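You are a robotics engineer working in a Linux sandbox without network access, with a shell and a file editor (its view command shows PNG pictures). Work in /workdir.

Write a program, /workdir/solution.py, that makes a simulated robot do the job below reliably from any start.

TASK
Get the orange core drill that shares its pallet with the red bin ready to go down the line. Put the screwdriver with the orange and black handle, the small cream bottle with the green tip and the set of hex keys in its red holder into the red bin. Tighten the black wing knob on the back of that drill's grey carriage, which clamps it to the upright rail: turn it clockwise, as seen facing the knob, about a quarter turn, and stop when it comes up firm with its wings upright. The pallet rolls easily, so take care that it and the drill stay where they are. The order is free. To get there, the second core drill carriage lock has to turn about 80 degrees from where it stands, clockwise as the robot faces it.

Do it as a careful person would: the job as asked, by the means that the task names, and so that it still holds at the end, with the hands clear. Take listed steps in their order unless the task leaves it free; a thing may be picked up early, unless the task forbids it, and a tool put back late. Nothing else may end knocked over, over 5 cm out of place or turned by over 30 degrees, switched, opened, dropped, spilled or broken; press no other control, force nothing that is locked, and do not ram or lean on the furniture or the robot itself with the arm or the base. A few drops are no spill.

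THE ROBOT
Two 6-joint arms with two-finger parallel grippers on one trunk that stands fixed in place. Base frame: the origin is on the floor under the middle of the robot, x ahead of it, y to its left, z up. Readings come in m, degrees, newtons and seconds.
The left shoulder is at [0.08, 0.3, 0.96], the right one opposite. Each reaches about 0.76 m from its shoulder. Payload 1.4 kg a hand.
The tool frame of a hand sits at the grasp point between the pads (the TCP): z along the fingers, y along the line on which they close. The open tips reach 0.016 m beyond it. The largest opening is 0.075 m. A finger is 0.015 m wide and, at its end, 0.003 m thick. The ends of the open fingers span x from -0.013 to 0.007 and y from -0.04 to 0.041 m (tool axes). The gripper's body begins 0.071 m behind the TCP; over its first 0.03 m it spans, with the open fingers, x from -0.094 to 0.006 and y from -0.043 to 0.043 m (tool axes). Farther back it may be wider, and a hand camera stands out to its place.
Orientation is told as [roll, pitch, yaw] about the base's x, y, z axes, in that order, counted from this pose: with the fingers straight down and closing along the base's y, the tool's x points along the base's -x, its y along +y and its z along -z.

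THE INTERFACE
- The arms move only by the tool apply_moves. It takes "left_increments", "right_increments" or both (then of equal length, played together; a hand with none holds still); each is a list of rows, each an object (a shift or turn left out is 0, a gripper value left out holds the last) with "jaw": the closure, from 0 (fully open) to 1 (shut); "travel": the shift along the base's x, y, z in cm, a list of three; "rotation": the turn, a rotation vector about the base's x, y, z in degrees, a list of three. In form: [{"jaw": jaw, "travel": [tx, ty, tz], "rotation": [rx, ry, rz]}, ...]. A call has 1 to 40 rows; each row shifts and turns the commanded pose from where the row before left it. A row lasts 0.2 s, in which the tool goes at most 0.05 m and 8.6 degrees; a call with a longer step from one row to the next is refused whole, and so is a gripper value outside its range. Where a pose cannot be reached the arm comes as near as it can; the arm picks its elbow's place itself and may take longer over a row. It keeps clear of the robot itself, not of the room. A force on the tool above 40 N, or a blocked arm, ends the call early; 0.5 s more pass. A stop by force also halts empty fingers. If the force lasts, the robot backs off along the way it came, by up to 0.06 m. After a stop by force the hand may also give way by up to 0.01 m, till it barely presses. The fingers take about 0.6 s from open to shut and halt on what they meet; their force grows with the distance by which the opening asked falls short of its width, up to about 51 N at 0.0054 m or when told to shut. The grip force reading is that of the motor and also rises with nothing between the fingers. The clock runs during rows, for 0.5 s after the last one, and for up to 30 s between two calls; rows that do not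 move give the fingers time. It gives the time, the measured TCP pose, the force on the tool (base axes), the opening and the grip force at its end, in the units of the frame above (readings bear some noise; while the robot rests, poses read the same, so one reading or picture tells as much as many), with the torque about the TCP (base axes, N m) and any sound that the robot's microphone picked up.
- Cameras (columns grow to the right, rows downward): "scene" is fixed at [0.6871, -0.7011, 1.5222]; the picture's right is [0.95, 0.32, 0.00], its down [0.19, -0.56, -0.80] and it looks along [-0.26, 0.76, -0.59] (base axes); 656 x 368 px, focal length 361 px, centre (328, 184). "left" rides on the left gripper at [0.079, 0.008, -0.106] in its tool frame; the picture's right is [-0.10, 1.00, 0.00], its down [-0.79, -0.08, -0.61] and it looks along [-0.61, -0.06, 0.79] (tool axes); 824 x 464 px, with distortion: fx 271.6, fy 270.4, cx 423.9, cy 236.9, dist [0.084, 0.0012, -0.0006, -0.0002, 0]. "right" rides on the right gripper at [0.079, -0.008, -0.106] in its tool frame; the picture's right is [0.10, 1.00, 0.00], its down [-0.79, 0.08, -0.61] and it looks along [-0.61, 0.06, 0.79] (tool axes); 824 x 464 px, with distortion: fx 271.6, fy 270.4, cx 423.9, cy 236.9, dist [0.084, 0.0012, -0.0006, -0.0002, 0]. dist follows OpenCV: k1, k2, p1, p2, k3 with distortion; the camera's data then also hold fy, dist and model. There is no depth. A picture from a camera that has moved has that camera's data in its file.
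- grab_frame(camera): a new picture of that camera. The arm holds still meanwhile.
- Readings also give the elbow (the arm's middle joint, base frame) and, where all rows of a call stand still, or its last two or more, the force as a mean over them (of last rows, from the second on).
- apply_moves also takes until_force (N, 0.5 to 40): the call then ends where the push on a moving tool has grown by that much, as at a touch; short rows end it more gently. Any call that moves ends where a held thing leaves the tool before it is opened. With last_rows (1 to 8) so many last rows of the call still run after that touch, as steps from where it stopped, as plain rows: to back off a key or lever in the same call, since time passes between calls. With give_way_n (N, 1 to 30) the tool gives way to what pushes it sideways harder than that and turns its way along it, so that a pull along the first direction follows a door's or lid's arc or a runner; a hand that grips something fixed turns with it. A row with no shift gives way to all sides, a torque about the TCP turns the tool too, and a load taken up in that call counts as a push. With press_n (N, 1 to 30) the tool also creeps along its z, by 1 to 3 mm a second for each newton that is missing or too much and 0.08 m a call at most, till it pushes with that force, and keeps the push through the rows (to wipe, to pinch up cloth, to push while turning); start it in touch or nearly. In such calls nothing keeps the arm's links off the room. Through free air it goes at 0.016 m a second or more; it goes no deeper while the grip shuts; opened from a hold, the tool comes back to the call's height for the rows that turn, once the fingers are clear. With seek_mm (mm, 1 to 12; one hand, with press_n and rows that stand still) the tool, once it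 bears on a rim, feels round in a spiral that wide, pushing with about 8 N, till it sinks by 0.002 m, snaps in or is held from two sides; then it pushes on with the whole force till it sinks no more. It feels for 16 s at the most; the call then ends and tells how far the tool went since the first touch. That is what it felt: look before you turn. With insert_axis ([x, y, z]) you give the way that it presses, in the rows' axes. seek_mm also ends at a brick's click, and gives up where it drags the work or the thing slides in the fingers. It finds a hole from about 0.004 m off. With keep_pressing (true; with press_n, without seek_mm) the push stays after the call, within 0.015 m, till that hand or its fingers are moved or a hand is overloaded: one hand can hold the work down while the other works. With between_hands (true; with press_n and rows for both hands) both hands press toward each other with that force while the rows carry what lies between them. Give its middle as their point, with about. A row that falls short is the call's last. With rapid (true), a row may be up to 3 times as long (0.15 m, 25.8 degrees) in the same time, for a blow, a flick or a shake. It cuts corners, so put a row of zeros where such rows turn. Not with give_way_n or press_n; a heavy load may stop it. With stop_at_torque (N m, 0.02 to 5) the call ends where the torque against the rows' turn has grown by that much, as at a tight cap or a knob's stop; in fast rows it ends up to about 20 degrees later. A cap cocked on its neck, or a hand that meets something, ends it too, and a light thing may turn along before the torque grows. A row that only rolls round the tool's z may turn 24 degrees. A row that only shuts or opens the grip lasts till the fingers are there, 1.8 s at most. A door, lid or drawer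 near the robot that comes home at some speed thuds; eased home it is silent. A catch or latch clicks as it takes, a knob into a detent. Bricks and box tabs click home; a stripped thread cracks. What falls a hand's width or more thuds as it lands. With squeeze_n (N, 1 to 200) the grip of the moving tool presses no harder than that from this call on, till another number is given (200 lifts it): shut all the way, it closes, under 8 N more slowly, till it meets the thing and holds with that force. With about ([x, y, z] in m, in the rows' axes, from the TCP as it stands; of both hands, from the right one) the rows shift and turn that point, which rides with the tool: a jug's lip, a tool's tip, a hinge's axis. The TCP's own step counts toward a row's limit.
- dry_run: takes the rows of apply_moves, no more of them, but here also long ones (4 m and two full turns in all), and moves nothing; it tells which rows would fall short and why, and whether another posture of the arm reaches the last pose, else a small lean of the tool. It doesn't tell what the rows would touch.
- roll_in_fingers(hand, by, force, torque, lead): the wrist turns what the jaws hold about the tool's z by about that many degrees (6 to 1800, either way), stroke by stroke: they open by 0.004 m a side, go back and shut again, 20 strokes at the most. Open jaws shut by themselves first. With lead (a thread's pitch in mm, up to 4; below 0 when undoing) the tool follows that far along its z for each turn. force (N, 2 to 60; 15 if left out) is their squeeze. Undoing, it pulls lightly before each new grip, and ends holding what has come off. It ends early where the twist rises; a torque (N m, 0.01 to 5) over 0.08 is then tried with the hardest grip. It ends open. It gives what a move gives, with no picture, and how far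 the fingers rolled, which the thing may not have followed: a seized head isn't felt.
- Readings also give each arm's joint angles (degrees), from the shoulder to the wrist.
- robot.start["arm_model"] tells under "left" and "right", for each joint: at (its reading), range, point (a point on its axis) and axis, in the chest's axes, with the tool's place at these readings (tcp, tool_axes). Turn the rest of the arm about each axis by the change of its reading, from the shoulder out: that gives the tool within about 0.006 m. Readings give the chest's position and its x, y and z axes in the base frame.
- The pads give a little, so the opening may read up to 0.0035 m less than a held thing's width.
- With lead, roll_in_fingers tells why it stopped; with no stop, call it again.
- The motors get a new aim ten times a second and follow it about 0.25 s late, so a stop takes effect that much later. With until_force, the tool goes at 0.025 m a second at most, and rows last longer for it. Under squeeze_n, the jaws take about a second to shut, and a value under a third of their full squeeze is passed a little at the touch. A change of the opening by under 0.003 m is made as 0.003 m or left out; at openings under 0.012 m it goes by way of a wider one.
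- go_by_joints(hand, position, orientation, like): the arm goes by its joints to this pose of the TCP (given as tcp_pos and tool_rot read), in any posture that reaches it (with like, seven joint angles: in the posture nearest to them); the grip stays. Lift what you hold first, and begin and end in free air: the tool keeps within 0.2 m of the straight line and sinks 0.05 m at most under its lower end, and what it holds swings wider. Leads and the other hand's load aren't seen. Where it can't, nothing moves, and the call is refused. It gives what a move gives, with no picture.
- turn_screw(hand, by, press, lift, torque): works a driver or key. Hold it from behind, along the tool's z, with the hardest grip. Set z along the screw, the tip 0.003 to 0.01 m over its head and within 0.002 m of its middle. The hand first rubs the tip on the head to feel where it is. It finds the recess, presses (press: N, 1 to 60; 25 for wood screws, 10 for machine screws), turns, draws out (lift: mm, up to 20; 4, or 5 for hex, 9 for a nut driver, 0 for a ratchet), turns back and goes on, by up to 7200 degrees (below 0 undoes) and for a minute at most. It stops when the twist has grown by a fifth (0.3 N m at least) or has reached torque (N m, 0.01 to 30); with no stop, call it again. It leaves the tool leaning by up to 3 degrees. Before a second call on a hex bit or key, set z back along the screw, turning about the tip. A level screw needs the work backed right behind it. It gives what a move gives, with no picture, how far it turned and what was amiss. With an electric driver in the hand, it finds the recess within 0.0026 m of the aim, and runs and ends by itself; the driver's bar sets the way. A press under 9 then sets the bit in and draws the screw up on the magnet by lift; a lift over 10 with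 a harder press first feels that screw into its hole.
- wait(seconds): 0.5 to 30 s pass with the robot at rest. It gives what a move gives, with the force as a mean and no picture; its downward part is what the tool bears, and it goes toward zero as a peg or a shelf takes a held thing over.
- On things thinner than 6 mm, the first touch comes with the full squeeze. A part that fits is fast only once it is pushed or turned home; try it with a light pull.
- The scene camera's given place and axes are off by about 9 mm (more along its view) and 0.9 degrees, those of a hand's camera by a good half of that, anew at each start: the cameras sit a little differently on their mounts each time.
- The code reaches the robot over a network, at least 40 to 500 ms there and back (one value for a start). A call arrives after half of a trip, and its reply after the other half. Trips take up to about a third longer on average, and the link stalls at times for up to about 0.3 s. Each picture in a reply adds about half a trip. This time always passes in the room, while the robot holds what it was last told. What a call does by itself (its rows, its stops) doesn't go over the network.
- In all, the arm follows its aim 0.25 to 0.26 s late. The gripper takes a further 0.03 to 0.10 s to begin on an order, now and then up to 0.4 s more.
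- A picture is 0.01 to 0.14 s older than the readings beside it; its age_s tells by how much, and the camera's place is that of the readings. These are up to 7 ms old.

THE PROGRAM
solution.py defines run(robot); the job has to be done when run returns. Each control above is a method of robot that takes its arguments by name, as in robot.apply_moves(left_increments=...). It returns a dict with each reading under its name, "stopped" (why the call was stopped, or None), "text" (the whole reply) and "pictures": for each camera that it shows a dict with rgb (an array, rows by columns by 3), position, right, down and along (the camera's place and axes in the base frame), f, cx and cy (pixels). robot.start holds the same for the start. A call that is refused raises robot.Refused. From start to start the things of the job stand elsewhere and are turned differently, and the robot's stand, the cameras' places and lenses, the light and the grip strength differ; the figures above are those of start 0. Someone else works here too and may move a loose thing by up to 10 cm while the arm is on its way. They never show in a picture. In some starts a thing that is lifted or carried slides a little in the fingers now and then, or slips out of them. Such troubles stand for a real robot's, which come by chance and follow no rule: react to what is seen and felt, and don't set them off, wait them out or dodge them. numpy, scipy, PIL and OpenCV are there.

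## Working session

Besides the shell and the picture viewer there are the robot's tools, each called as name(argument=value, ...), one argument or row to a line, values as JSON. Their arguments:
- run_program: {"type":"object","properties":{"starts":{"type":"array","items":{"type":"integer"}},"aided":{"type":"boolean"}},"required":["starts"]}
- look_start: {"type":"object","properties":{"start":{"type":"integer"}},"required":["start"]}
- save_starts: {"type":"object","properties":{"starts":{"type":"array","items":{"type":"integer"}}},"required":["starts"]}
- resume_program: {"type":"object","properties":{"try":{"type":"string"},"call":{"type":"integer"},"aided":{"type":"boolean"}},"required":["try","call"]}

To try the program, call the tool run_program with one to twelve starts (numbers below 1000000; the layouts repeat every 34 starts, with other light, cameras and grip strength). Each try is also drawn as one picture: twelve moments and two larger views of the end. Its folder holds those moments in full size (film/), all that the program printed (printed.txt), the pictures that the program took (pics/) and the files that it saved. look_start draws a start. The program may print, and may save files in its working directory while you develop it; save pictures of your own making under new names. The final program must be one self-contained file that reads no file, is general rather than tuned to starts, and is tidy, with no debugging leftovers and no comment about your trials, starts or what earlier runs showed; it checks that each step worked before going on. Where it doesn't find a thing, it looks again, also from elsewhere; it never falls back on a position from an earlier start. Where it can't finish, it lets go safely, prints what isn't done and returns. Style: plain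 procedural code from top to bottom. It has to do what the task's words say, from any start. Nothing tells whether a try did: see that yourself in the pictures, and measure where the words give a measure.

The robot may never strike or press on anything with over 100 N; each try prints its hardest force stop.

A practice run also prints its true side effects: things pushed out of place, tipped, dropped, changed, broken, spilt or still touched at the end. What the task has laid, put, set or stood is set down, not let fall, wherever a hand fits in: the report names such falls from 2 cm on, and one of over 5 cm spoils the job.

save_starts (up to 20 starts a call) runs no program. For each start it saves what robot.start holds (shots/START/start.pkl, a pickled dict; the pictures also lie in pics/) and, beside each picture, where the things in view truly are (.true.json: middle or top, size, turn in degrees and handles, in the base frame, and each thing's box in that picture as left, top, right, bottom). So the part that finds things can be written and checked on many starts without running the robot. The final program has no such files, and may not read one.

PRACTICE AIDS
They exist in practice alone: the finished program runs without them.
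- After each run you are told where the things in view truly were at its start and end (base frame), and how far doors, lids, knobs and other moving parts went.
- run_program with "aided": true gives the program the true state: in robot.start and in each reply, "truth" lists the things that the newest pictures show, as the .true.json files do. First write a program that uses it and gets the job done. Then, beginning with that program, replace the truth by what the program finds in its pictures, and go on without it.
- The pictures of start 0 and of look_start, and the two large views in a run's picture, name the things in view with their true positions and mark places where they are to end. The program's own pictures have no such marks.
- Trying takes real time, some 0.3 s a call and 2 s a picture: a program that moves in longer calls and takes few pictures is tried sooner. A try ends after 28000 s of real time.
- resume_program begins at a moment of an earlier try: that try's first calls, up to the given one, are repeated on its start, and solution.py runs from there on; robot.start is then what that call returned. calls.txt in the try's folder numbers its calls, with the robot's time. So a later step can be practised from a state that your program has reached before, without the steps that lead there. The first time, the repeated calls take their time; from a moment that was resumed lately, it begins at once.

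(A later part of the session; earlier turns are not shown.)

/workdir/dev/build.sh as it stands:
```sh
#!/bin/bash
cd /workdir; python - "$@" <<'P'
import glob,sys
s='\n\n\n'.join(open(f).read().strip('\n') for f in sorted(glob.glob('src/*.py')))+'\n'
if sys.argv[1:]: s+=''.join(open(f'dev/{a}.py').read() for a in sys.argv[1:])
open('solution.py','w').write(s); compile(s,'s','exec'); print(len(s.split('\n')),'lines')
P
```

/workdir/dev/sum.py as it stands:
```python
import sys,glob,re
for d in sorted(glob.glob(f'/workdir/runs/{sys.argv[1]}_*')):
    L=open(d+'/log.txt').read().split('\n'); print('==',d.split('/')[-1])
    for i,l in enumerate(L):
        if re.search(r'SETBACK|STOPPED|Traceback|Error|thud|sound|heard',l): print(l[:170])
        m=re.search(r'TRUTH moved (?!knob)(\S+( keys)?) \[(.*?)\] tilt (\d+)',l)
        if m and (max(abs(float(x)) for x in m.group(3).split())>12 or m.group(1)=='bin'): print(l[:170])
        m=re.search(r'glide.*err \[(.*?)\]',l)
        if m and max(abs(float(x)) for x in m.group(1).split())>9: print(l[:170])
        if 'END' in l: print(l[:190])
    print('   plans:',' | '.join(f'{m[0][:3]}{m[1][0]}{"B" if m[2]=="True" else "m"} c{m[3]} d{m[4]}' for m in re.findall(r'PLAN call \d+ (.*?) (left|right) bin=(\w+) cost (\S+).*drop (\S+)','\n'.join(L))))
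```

run_program(
  starts=[1055,1089,1123,1021,1034,1051],
  aided=true,
)

```text
start 1055: the program ran to its end; ended at 273 s after 113 calls; force stops 0; side effects: none; picture: runs/024_start1055/film.png
truly, at the start (base frame, m): hex key set middle [0.418, -0.009, 0.734], turned -23.0 degrees; parts bin middle [0.532, 0.176, 0.755], turned -69.0 degrees; threadlock bottle middle [0.398, -0.204, 0.782], turned 2.0 degrees; cross screwdriver middle [0.413, -0.117, 0.735], turned 12.0 degrees; second core drill carriage lock middle [0.604, -0.042, 1.094], turned to 90.0 degrees (shut 0.0, open 180.0); conveyor roller middle [0.695, -0.265, 0.637], turned to -0.0 degrees (shut 0.0, open 360.0); conveyor roller middle [0.695, -0.39, 0.637], turned to 0.0 degrees (shut 0.0, open 360.0); conveyor roller middle [0.695, 0.362, 0.637], turned to -0.0 degrees (shut 0.0, open 360.0); conveyor roller middle [0.695, 0.235, 0.637], turned to -0.0 degrees (shut 0.0, open 360.0); core drill middle [0.72, -0.04, 1.13], turned 1.0 degrees; conveyor roller middle [0.695, -0.14, 0.637], turned to -0.0 degrees (shut 0.0, open 360.0); second pallet turntable middle [0.695, -0.06, 0.708], turned to -0.0 degrees (shut 0.0, open 360.0); conveyor roller middle [0.695, 0.487, 0.637], turned to -0.0 degrees (shut 0.0, open 360.0); conveyor roller middle [0.695, 0.11, 0.637], turned to -0.0 degrees (shut 0.0, open 360.0); line pallet middle [0.695, -0.06, 0.672], turned 0.0 degrees; conveyor roller middle [0.695, -0.515, 0.637], turned to 0.0 degrees (shut 0.0, open 360.0)
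truly, at the end (base frame, m): hex key set middle [0.571, 0.189, 0.747], turned -34.0 degrees; parts bin middle [0.532, 0.176, 0.755], turned -69.0 degrees; threadlock bottle middle [0.48, 0.178, 0.786], turned -26.0 degrees; cross screwdriver middle [0.534, 0.18, 0.739], turned 52.0 degrees; second core drill carriage lock middle [0.604, -0.042, 1.093], turned to 180.0 degrees (shut 0.0, open 180.0); core drill middle [0.75, 0.615, 1.13], turned -2.0 degrees; third pallet turntable middle [0.695, 0.602, 0.708], turned to -0.0 degrees (shut 0.0, open 360.0); conveyor roller middle [0.695, -0.39, 0.637], turned to 0.0 degrees (shut 0.0, open 360.0); conveyor roller middle [0.695, -0.515, 0.637], turned to 0.0 degrees (shut 0.0, open 360.0)
truly, parts that move: second core drill carriage lock turns from 0 (shut) to 180 (open) degrees: 90 at the start, 90 to 180 on the way, 180 at the end; conveyor roller turns from 0 (shut) to 360 (open) degrees: -0 at the start, -0.4 to -0 on the way, -0.4 at the end; conveyor roller turns from 0 (shut) to 360 (open) degrees: 0 at the start, 0 to 0 on the way, 0 at the end; conveyor roller turns from 0 (shut) to 360 (open) degrees: -0 at the start, -0 to -0 on the way, -0 at the end; conveyor roller turns from 0 (shut) to 360 (open) degrees: -0 at the start, -0.4 to -0 on the way, -0.4 at the end; conveyor roller turns from 0 (shut) to 360 (open) degrees: -0 at the start, -0.4 to -0 on the way, -0.4 at the end; second pallet turntable turns from 0 (shut) to 360 (open) degrees: -0 at the start, -0 to 0.1 on the way, 0.1 at the end; conveyor roller turns from 0 (shut) to 360 (open) degrees: -0 at the start, -0 to -0 on the way, -0 at the end

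start 1089: the program ran to its end; ended at 276 s after 119 calls; force stops 0; side effects: none; picture: runs/024_start1089/film.png
truly, at the start (base frame, m): hex key set middle [0.418, -0.009, 0.734], turned -23.0 degrees; parts bin middle [0.532, 0.176, 0.755], turned -69.0 degrees; threadlock bottle middle [0.398, -0.204, 0.782], turned 2.0 degrees; cross screwdriver middle [0.413, -0.117, 0.735], turned 12.0 degrees; second core drill carriage lock middle [0.604, -0.042, 1.094], turned to 90.0 degrees (shut 0.0, open 180.0); conveyor roller middle [0.695, -0.265, 0.637], turned to -0.0 degrees (shut 0.0, open 360.0); conveyor roller middle [0.695, -0.39, 0.637], turned to 0.0 degrees (shut 0.0, open 360.0); conveyor roller middle [0.695, 0.362, 0.637], turned to -0.0 degrees (shut 0.0, open 360.0); conveyor roller middle [0.695, 0.235, 0.637], turned to -0.0 degrees (shut 0.0, open 360.0); core drill middle [0.72, -0.04, 1.13], turned 1.0 degrees; conveyor roller middle [0.695, -0.14, 0.637], turned to -0.0 degrees (shut 0.0, open 360.0); second pallet turntable middle [0.695, -0.06, 0.708], turned to -0.0 degrees (shut 0.0, open 360.0); conveyor roller middle [0.695, 0.487, 0.637], turned to -0.0 degrees (shut 0.0, open 360.0); conveyor roller middle [0.695, 0.11, 0.637], turned to -0.0 degrees (shut 0.0, open 360.0); line pallet middle [0.695, -0.06, 0.672], turned 0.0 degrees; conveyor roller middle [0.695, -0.515, 0.637], turned to 0.0 degrees (shut 0.0, open 360.0)
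truly, at the end (base frame, m): hex key set middle [0.57, 0.19, 0.745], turned -66.0 degrees; parts bin middle [0.532, 0.176, 0.755], turned -69.0 degrees; threadlock bottle middle [0.508, 0.133, 0.786], turned -5.0 degrees; cross screwdriver middle [0.536, 0.171, 0.739], turned -14.0 degrees; second core drill carriage lock middle [0.604, -0.042, 1.093], turned to 180.0 degrees (shut 0.0, open 180.0); third pallet turntable middle [0.695, 0.602, 0.708], turned to -0.0 degrees (shut 0.0, open 360.0); conveyor roller middle [0.695, -0.39, 0.637], turned to 0.0 degrees (shut 0.0, open 360.0); conveyor roller middle [0.695, -0.515, 0.637], turned to 0.0 degrees (shut 0.0, open 360.0); conveyor roller middle [0.695, 0.487, 0.637], turned to -0.0 degrees (shut 0.0, open 360.0); conveyor roller middle [0.695, 0.362, 0.637], turned to -0.0 degrees (shut 0.0, open 360.0)
truly, parts that move: second core drill carriage lock turns from 0 (shut) to 180 (open) degrees: 90 at the start, 90 to 180 on the way, 180 at the end; conveyor roller turns from 0 (shut) to 360 (open) degrees: -0 at the start, -0 to -0 on the way, -0 at the end; conveyor roller turns from 0 (shut) to 360 (open) degrees: 0 at the start, 0 to 0 on the way, 0 at the end; conveyor roller turns from 0 (shut) to 360 (open) degrees: -0 at the start, -0 to -0 on the way, -0 at the end; conveyor roller turns from 0 (shut) to 360 (open) degrees: -0 at the start, -0 to -0 on the way, -0 at the end; conveyor roller turns from 0 (shut) to 360 (open) degrees: -0 at the start, -0 to -0 on the way, -0 at the end; second pallet turntable turns from 0 (shut) to 360 (open) degrees: -0 at the start, -0 to -0 on the way, 0 at the end; conveyor roller turns from 0 (shut) to 360 (open) degrees: -0 at the start, -0 to -0 on the way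, -0 at the end

start 1123: the program ran to its end; ended at 344 s after 154 calls; force stops 0; side effects: none; picture: runs/024_start1123/film.png
truly, at the start (base frame, m): hex key set middle [0.418, -0.009, 0.734], turned -23.0 degrees; parts bin middle [0.532, 0.176, 0.755], turned -69.0 degrees; threadlock bottle middle [0.398, -0.204, 0.782], turned 2.0 degrees; cross screwdriver middle [0.413, -0.117, 0.735], turned 12.0 degrees; second core drill carriage lock middle [0.604, -0.042, 1.094], turned to 90.0 degrees (shut 0.0, open 180.0); conveyor roller middle [0.695, -0.265, 0.637], turned to -0.0 degrees (shut 0.0, open 360.0); conveyor roller middle [0.695, -0.39, 0.637], turned to 0.0 degrees (shut 0.0, open 360.0); conveyor roller middle [0.695, 0.362, 0.637], turned to -0.0 degrees (shut 0.0, open 360.0); conveyor roller middle [0.695, 0.235, 0.637], turned to -0.0 degrees (shut 0.0, open 360.0); core drill middle [0.72, -0.04, 1.13], turned 1.0 degrees; conveyor roller middle [0.695, -0.14, 0.637], turned to -0.0 degrees (shut 0.0, open 360.0); second pallet turntable middle [0.695, -0.06, 0.708], turned to -0.0 degrees (shut 0.0, open 360.0); conveyor roller middle [0.695, 0.487, 0.637], turned to -0.0 degrees (shut 0.0, open 360.0); line pallet middle [0.695, -0.06, 0.672], turned 0.0 degrees; conveyor roller middle [0.695, 0.11, 0.637], turned to -0.0 degrees (shut 0.0, open 360.0); conveyor roller middle [0.695, -0.515, 0.637], turned to 0.0 degrees (shut 0.0, open 360.0)
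truly, at the end (base frame, m): hex key set middle [0.584, 0.195, 0.744], turned -59.0 degrees; parts bin middle [0.532, 0.176, 0.755], turned -69.0 degrees; threadlock bottle middle [0.501, 0.131, 0.786], turned -19.0 degrees; cross screwdriver middle [0.538, 0.172, 0.739], turned -14.0 degrees; second core drill carriage lock middle [0.604, -0.042, 1.093], turned to 180.0 degrees (shut 0.0, open 180.0); third pallet turntable middle [0.695, 0.602, 0.708], turned to 0.0 degrees (shut 0.0, open 360.0); conveyor roller middle [0.695, -0.39, 0.637], turned to 0.0 degrees (shut 0.0, open 360.0); conveyor roller middle [0.695, -0.515, 0.637], turned to 0.0 degrees (shut 0.0, open 360.0)
truly, parts that move: second core drill carriage lock turns from 0 (shut) to 180 (open) degrees: 90 at the start, 90 to 180 on the way, 180 at the end; conveyor roller turns from 0 (shut) to 360 (open) degrees: -0 at the start, -0 to 0.7 on the way, 0.7 at the end; conveyor roller turns from 0 (shut) to 360 (open) degrees: 0 at the start, 0 to 0 on the way, 0 at the end; conveyor roller turns from 0 (shut) to 360 (open) degrees: -0 at the start, -0 to -0 on the way, 0 at the end; conveyor roller turns from 0 (shut) to 360 (open) degrees: -0 at the start, -0 to 0.7 on the way, 0.6 at the end; conveyor roller turns from 0 (shut) to 360 (open) degrees: -0 at the start, -0 to 0.7 on the way, 0.6 at the end; second pallet turntable turns from 0 (shut) to 360 (open) degrees: -0 at the start, -0.1 to -0 on the way, -0.1 at the end; conveyor roller turns from 0 (shut) to 360 (open) degrees: -0 at the start, -0 to -0 on the way, 0 at the end
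Trying again: the left arm was stopped.
Trying again: the hex keys slipped out.

start 1021: the program ran to its end; ended at 368 s after 151 calls; force stops 0; side effects: none; picture: runs/024_start1021/film.png
truly, at the start (base frame, m): hex key set middle [0.418, -0.009, 0.734], turned -23.0 degrees; parts bin middle [0.532, 0.176, 0.755], turned -69.0 degrees; threadlock bottle middle [0.398, -0.204, 0.782], turned 2.0 degrees; cross screwdriver middle [0.413, -0.117, 0.735], turned 12.0 degrees; second core drill carriage lock middle [0.604, -0.042, 1.094], turned to 90.0 degrees (shut 0.0, open 180.0); conveyor roller middle [0.695, -0.265, 0.637], turned to -0.0 degrees (shut 0.0, open 360.0); conveyor roller middle [0.695, -0.39, 0.637], turned to 0.0 degrees (shut 0.0, open 360.0); conveyor roller middle [0.695, 0.362, 0.637], turned to -0.0 degrees (shut 0.0, open 360.0); conveyor roller middle [0.695, 0.235, 0.637], turned to -0.0 degrees (shut 0.0, open 360.0); core drill middle [0.72, -0.04, 1.13], turned 1.0 degrees; conveyor roller middle [0.695, -0.14, 0.637], turned to -0.0 degrees (shut 0.0, open 360.0); second pallet turntable middle [0.695, -0.06, 0.708], turned to -0.0 degrees (shut 0.0, open 360.0); conveyor roller middle [0.695, 0.487, 0.637], turned to -0.0 degrees (shut 0.0, open 360.0); line pallet middle [0.695, -0.06, 0.672], turned 0.0 degrees; conveyor roller middle [0.695, 0.11, 0.637], turned to -0.0 degrees (shut 0.0, open 360.0); conveyor roller middle [0.695, -0.515, 0.637], turned to 0.0 degrees (shut 0.0, open 360.0)
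truly, at the end (base frame, m): hex key set middle [0.494, 0.191, 0.738], turned 33.0 degrees; parts bin middle [0.532, 0.176, 0.755], turned -69.0 degrees; threadlock bottle middle [0.586, 0.171, 0.786], turned 15.0 degrees; cross screwdriver middle [0.543, 0.174, 0.739], turned 51.0 degrees; second core drill carriage lock middle [0.604, -0.042, 1.093], turned to 180.0 degrees (shut 0.0, open 180.0); third pallet turntable middle [0.695, 0.602, 0.708], turned to 0.0 degrees (shut 0.0, open 360.0); conveyor roller middle [0.695, -0.39, 0.637], turned to 0.0 degrees (shut 0.0, open 360.0); conveyor roller middle [0.695, -0.515, 0.637], turned to 0.0 degrees (shut 0.0, open 360.0); conveyor roller middle [0.695, 0.362, 0.637], turned to 0.1 degrees (shut 0.0, open 360.0)
truly, parts that move: second core drill carriage lock turns from 0 (shut) to 180 (open) degrees: 90 at the start, 90 to 180 on the way, 180 at the end; conveyor roller turns from 0 (shut) to 360 (open) degrees: -0 at the start, -0 to 0.4 on the way, 0.4 at the end; conveyor roller turns from 0 (shut) to 360 (open) degrees: 0 at the start, 0 to 0 on the way, 0 at the end; conveyor roller turns from 0 (shut) to 360 (open) degrees: -0 at the start, -0 to 0.1 on the way, 0.1 at the end; conveyor roller turns from 0 (shut) to 360 (open) degrees: -0 at the start, -0 to -0 on the way, -0 at the end; conveyor roller turns from 0 (shut) to 360 (open) degrees: -0 at the start, -0 to 0.4 on the way, 0.4 at the end; second pallet turntable turns from 0 (shut) to 360 (open) degrees: -0 at the start, -0.1 to -0 on the way, -0 at the end; conveyor roller turns from 0 (shut) to 360 (open) degrees: -0 at the start, -0 to 0.1 on the way, 0.1 at the end
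Trying again: the place of the screwdriver has changed.

start 1034: the program ran to its end; ended at 547 s after 241 calls; force stops 0; side effects: none; picture: runs/024_start1034/film.png
truly, at the start (base frame, m): hex key set middle [0.495, 0.052, 0.734], turned 154.0 degrees; parts bin middle [0.524, 0.19, 0.755], turned 90.0 degrees; threadlock bottle middle [0.512, -0.036, 0.782], turned -130.0 degrees; cross screwdriver middle [0.434, -0.149, 0.735], turned 36.0 degrees; second core drill carriage lock middle [0.604, 0.008, 1.094], turned to 90.0 degrees (shut 0.0, open 180.0); conveyor roller middle [0.695, -0.34, 0.637], turned to 0.0 degrees (shut 0.0, open 360.0); conveyor roller middle [0.695, 0.285, 0.637], turned to -0.0 degrees (shut 0.0, open 360.0); conveyor roller middle [0.695, -0.215, 0.637], turned to -0.0 degrees (shut 0.0, open 360.0); conveyor roller middle [0.695, 0.412, 0.637], turned to -0.0 degrees (shut 0.0, open 360.0); conveyor roller middle [0.695, 0.16, 0.637], turned to -0.0 degrees (shut 0.0, open 360.0); conveyor roller middle [0.695, -0.465, 0.637], turned to 0.0 degrees (shut 0.0, open 360.0); core drill middle [0.72, 0.01, 1.13], turned 1.0 degrees; conveyor roller middle [0.695, -0.09, 0.637], turned to -0.0 degrees (shut 0.0, open 360.0)
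truly, at the end (base frame, m): hex key set middle [0.481, 0.194, 0.747], turned 62.0 degrees; parts bin middle [0.524, 0.19, 0.755], turned 90.0 degrees; threadlock bottle middle [0.579, 0.203, 0.786], turned -168.0 degrees; cross screwdriver middle [0.518, 0.19, 0.737], turned 152.0 degrees; second core drill carriage lock middle [0.604, 0.008, 1.093], turned to 180.0 degrees (shut 0.0, open 180.0); conveyor roller middle [0.695, -0.465, 0.637], turned to 0.0 degrees (shut 0.0, open 360.0); third pallet turntable middle [0.695, 0.652, 0.708], turned to -0.0 degrees (shut 0.0, open 360.0); first core drill carriage lock middle [0.604, -0.795, 1.09], turned to 0.0 degrees (shut 0.0, open 180.0); conveyor roller middle [0.695, -0.34, 0.637], turned to 0.0 degrees (shut 0.0, open 360.0)
truly, parts that move: second core drill carriage lock turns from 0 (shut) to 180 (open) degrees: 90 at the start, 90 to 180 on the way, 180 at the end; conveyor roller turns from 0 (shut) to 360 (open) degrees: 0 at the start, 0 to 0 on the way, 0 at the end; conveyor roller turns from 0 (shut) to 360 (open) degrees: -0 at the start, -0.1 to -0 on the way, -0.1 at the end; conveyor roller turns from 0 (shut) to 360 (open) degrees: -0 at the start, -0.1 to -0 on the way, -0.1 at the end; conveyor roller turns from 0 (shut) to 360 (open) degrees: -0 at the start, -0 to -0 on the way, -0 at the end; conveyor roller turns from 0 (shut) to 360 (open) degrees: -0 at the start, -0.1 to -0 on the way, -0.1 at the end; conveyor roller turns from 0 (shut) to 360 (open) degrees: 0 at the start, 0 to 0 on the way, 0 at the end; conveyor roller turns from 0 (shut) to 360 (open) degrees: -0 at the start, -0.1 to -0 on the way, -0.1 at the end
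Trying again: the place of the screwdriver has changed.
Trying again: the screwdriver slipped out.
Trying again: the screwdriver slipped out.

start 1051: the program ran to its end; ended at 266 s after 121 calls; force stops 0; side effects: none; picture: runs/024_start1051/film.png
truly, at the start (base frame, m): hex key set middle [0.538, -0.026, 0.734], turned 99.0 degrees; parts bin middle [0.452, 0.191, 0.755], turned 96.0 degrees; threadlock bottle middle [0.469, 0.01, 0.782], turned 72.0 degrees; cross screwdriver middle [0.465, -0.233, 0.735], turned -8.0 degrees; second core drill carriage lock middle [0.604, 0.008, 1.094], turned to 90.0 degrees (shut 0.0, open 180.0); conveyor roller middle [0.695, 0.285, 0.637], turned to -0.0 degrees (shut 0.0, open 360.0); conveyor roller middle [0.695, -0.34, 0.637], turned to 0.0 degrees (shut 0.0, open 360.0); conveyor roller middle [0.695, -0.215, 0.637], turned to -0.0 degrees (shut 0.0, open 360.0); conveyor roller middle [0.695, 0.412, 0.637], turned to -0.0 degrees (shut 0.0, open 360.0); conveyor roller middle [0.695, 0.16, 0.637], turned to -0.0 degrees (shut 0.0, open 360.0); conveyor roller middle [0.695, -0.465, 0.637], turned to 0.0 degrees (shut 0.0, open 360.0); core drill middle [0.72, 0.01, 1.13], turned 1.0 degrees; conveyor roller middle [0.695, -0.09, 0.637], turned to -0.0 degrees (shut 0.0, open 360.0)
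truly, at the end (base frame, m): hex key set middle [0.495, 0.2, 0.747], turned -104.0 degrees; parts bin middle [0.452, 0.19, 0.755], turned 96.0 degrees; threadlock bottle middle [0.406, 0.163, 0.786], turned -75.0 degrees; cross screwdriver middle [0.46, 0.199, 0.739], turned -24.0 degrees; second core drill carriage lock middle [0.604, 0.008, 1.093], turned to 180.0 degrees (shut 0.0, open 180.0); third core drill carriage lock middle [0.634, 0.669, 1.09], turned to 0.0 degrees (shut 0.0, open 180.0); core drill middle [0.75, 0.665, 1.13], turned -2.0 degrees; conveyor roller middle [0.695, -0.465, 0.637], turned to 0.0 degrees (shut 0.0, open 360.0); conveyor roller middle [0.695, 0.412, 0.637], turned to -0.0 degrees (shut 0.0, open 360.0); first core drill carriage lock middle [0.604, -0.795, 1.09], turned to 0.0 degrees (shut 0.0, open 180.0); third pallet turntable middle [0.695, 0.652, 0.708], turned to -0.0 degrees (shut 0.0, open 360.0); conveyor roller middle [0.695, 0.537, 0.637], turned to -0.0 degrees (shut 0.0, open 360.0); conveyor roller middle [0.695, -0.34, 0.637], turned to 0.0 degrees (shut 0.0, open 360.0)
truly, parts that move: second core drill carriage lock turns from 0 (shut) to 180 (open) degrees: 90 at the start, 90 to 180 on the way, 180 at the end; conveyor roller turns from 0 (shut) to 360 (open) degrees: -0 at the start, -0.8 to -0 on the way, -0.8 at the end; conveyor roller turns from 0 (shut) to 360 (open) degrees: 0 at the start, 0 to 0 on the way, 0 at the end; conveyor roller turns from 0 (shut) to 360 (open) degrees: -0 at the start, -0 to -0 on the way, -0 at the end; conveyor roller turns from 0 (shut) to 360 (open) degrees: -0 at the start, -0 to -0 on the way, -0 at the end; conveyor roller turns from 0 (shut) to 360 (open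) degrees: -0 at the start, -0.8 to -0 on the way, -0.8 at the end; conveyor roller turns from 0 (shut) to 360 (open) degrees: 0 at the start, 0 to 0 on the way, 0 at the end; conveyor roller turns from 0 (shut) to 360 (open) degrees: -0 at the start, -0 to -0 on the way, -0 at the end
```

```bash
cd /workdir; python dev/sum.py 024; grep -n -B8 -A14 "left arm was stopped" runs/024_start1123/log.txt | cut -c1-200; grep -n -B5 -A3 "SETBACK" runs/024_start1021/log.txt | cut -c1-200
```

```text
== 024_start1021
[  153]    TRUTH moved screwdriver [66.  2.  0.] tilt 1 
[  153]    TRUTH moved screwdriver [31.  1.  0.] tilt 0 
[  153] SETBACK call 61 the place of the screwdriver has changed
[  368] END bin 0,2,0 -0.7 | knob -1,2,-1 -1.6 | bott -2,1,-2 | hex  1,1,0 -1.2 | scre -2,-1,-5 1.0 real 1350 cpu 90 views 43
   plans: scrlB c5.9 d6 | scrlB c8.0 d7 | scrlB c4.1 d9 | hexlB c3.3 d3 | hexlB c1.7 d3 | botlB c1.5 d2 | botlB c0.6 d2
== 024_start1034
[  142]    TRUTH moved screwdriver [ 35. -69.   0.] tilt 19 
[  142] SETBACK call 61 the place of the screwdriver has changed
[  279]    STOPPED stopped in row 5 (left hand): the held thing left the tool; the commanded pose is now the measured one
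[  279] SETBACK call 119 the screwdriver slipped out
[  358]    STOPPED stopped in row 7 (left hand): the held thing left the tool; the commanded pose is now the measured one
[  358] SETBACK call 151 the screwdriver slipped out
[  546] END bin 5,1,0 -0.9 | knob 2,1,-1 0.7 | bott 4,3,-2 | hex  5,-2,-10 -0.9 | scre 13,1,1 -8.3 real 2367 cpu 165 views 71
   plans: scrrm c5.7 d0 | scrrm c6.2 d0 | scrrm c5.6 d-0 | scrlB c6.2 d1 | scrlB c7.4 d5 | scrlB c7.4 d9 | scrlB c5.4 d10 | hexlB c5.9 d13 | hexlB c3.5 d11 | botlB c2.0 d2 | botlB c1.0 d2
== 024_start1051
[  266] END bin 0,2,0 -0.1 | knob -1,2,-1 2.0 | bott 0,2,-1 | hex  1,1,-0 0.5 | scre -3,5,-4 -2.5 real 773 cpu 66 views 31
   plans: scrrB c7.4 d1 | scrrB c5.9 d2 | hexlB c6.5 d7 | hexlB c2.7 d8 | botlB c1.1 d2 | botlB c0.6 d2
== 024_start1055
[  273] END bin 2,-1,0 0.2 | knob -4,-0,-2 -1.6 | bott 2,-1,-2 | hex  4,-4,-5 2.1 | scre -2,-6,-5 2.7 real 836 cpu 68 views 31
   plans: scrlB c6.4 d6 | scrlB c3.7 d6 | hexlB c3.9 d10 | hexlB c2.7 d10 | botlB c1.8 d2 | botlB c0.8 d2
== 024_start1089
[  276] END bin -0,-2,0 0.2 | knob -4,0,-1 -0.1 | bott -1,-0,-1 | hex  -0,-2,-7 1.9 | scre -5,1,-3 2.9 real 853 cpu 67 views 31
   plans: scrlB c5.7 d5 | scrlB c3.6 d6 | hexlB c5.2 d12 | hexlB c3.4 d11 | botlB c1.6 d2 | botlB c0.7 d2
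== 024_start1123
[  189]    STOPPED stopped in row 7 (left hand): the held thing left the tool; the commanded pose is now the measured one
[  189] SETBACK call 87 the left arm was stopped
[  198] SETBACK call 90 the hex keys slipped out
[  333]   glide left [496.9 136.1 776.9] err [ 3.1 -3.4  9.9] 1.3 F [-5.0, 0.1, 5.9] w 37.2
[  344] END bin 1,1,0 0.0 | knob -4,1,-1 -2.7 | bott -1,1,-1 | hex  1,-1,-6 -0.6 | scre -4,3,-2 0.9 real 992 cpu 94 views 43
   plans: scrlB c5.8 d6 | scrlB c4.0 d8 | hexlB c4.6 d11 | hexlB c4.2 d8 | hexlB c3.0 d9 | botlB c1.5 d2 | botlB c0.7 d2
49-[  168] PLAN call 77 hex keys left bin=True cost 4.6 tilt 50 open 68 spot [565.6 187.6 747.7] drop 11
50-[  173]   jaw left 68 -> 67.5
51-[  176] look 23 left links 6 play 0.6: bin 1,-1,0 -0.2 | knob -4,1,-1 -2.7 | bott -1,-2,0 | hex  -1,-1,0 -0.4 | scre -4,-1,-4 0.6 
52-[  180]   glide left [433.1 -16.  779. ] err [-1.2  0.4 -1.7] 0.6 F [0.4, 0.0, 1.2] w 67.5
53-[  180] look 24 left links 6 play 0.7: bin 2,-0,0 -0.0 | knob -4,1,-1 -2.7 | bott -1,-1,0 | hex  0,-2,0 -0.6 | scre -3,0,-4 0.8 
54-[  185]   glide left [434.  -16.8 739. ] err [ 1.6 -1.9  0.9] 0.4 F [-1.6, 3.3, 1.5] w 67.5
55-[  187]   jaw left 0 -> 35.7
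56-[  189]    STOPPED stopped in row 7 (left hand): the held thing left the tool; the commanded pose is now the measured one
57:[  189] SETBACK call 87 the left arm was stopped
58-[  198] SETBACK call 90 the hex keys slipped out
59-[  202] look 25 left links 6 play 0.7: bin 0,-1,0 -0.7 | knob -4,1,-1 -2.7 | bott -1,-1,0 | hex  LOST | scre -4,-1,-4 0.4 
60-[  206] look 26 left links 6 play 1.3: bin 1,-3,0 -0.1 | knob -4,1,-1 -2.7 | bott -1,-0,0 | hex  LOST | scre -3,-1,-5 0.1 
61-[  210] look 27 left links 6 play 0.9: bin -0,-3,0 -0.2 | knob -4,1,-1 -2.7 | bott -0,-0,0 | hex  LOST | scre -4,-1,-5 0.1 
62-[  217] look 28 left links 6 play 0.8: bin -1,2,0 0.2 | knob -4,1,-1 -2.7 | bott -2,0,0 | hex  LOST | scre -4,3,-5 1.2 
63-[  221] look 29 left links 6 play 1.1: bin 0,-1,0 -0.6 | knob -4,1,-1 -2.7 | bott -2,0,0 | hex  LOST | scre -1,-0,-5 1.2 
64-[  232]   jaw right 0 -> 0.0
65-[  232] look 30 right links 6 play 0.6: bin 0,-1,0 -0.6 | knob -4,1,-1 -2.7 | bott -1,-1,0 | hex  LOST | scre -1,-0,-5 1.2 
66-[  235] look 31 right links 6 play 0.8: bin 1,-3,0 -0.8 | knob -4,1,-1 -2.7 | bott -1,0,0 | hex  LOST | scre -1,-0,-2 -0.6 
67-[  240] look 32 right links 6 play 1.0: bin -1,-2,0 0.1 | knob -4,1,-1 -2.7 | bott -1,0,0 | hex  LOST | scre -4,0,-2 0.1 
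68-[  246] look 33 right links 6 play 1.0: bin 1,-2,0 -0.1 | knob -4,1,-1 -2.7 | bott -3,-0,0 | hex  LOST | scre -3,1,-4 0.3 
69-[  251] look 34 right links 6 play 1.1: bin 2,-2,0 0.2 | knob -4,1,-1 -2.7 | bott -2,1,0 | hex  LOST | scre -2,0,-4 0.1 
70-[  251]   search hex keys 10 True
71-[  251] PLAN call 112 hex keys left bin=True cost 4.2 tilt 29 open 67 spot [581.3 192.4 745.4] drop 8
34-[  148] look 19 left links 6 play 0.5: bin 1,-1,0 -0.3 | knob -1,2,-1 -1.6 | bott -2,-2,0 | hex  -2,-2,0 -0.7 | scre -4,-1,1 0.2 
35-[  153]    TRUTH moved screwdriver [66.  2.  0.] tilt 1 
36-[  153]   glide left [ 379.2 -123.1  781. ] err [-1.4  0.2 -0.5] 0.3 F [-1.7, 2.1, 1.0] w 49.4
37-[  153]    TRUTH moved screwdriver [31.  1.  0.] tilt 0 
38-[  153] look 20 left links 4 play 0.7: bin 2,1,0 -2.0 | knob -1,2,-1 -1.6 | bott -2,-1,0 | hex  -1,-2,0 -1.0 | scre LOST 
39:[  153] SETBACK call 61 the place of the screwdriver has changed
40-[  168]   jaw left 0 -> 0.0
41-[  168] look 21 left links 6 play 1.0: bin -0,-1,0 -0.5 | knob -1,2,-1 -1.6 | bott -2,-1,0 | hex  -1,-2,0 -1.0 | scre LOST 
42-[  172] look 22 left links 6 play 1.0: bin 1,-2,0 -0.1 | knob -1,2,-1 -1.6 | bott -2,1,0 | hex  -0,-1,0 -0.8 | scre LOST 
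```

```bash
cd /workdir; dev/build.sh; awk 'length>112' solution.py; grep -n -i "hook\|truth\|pickle\|open(" solution.py; python -m pyflakes solution.py 2>&1 | head; cp solution.py old/solution_run025.py; rm -rf old/src11; cp -r src old/src11
```

```text
1594 lines
python3.13: No module named pyflakes
```

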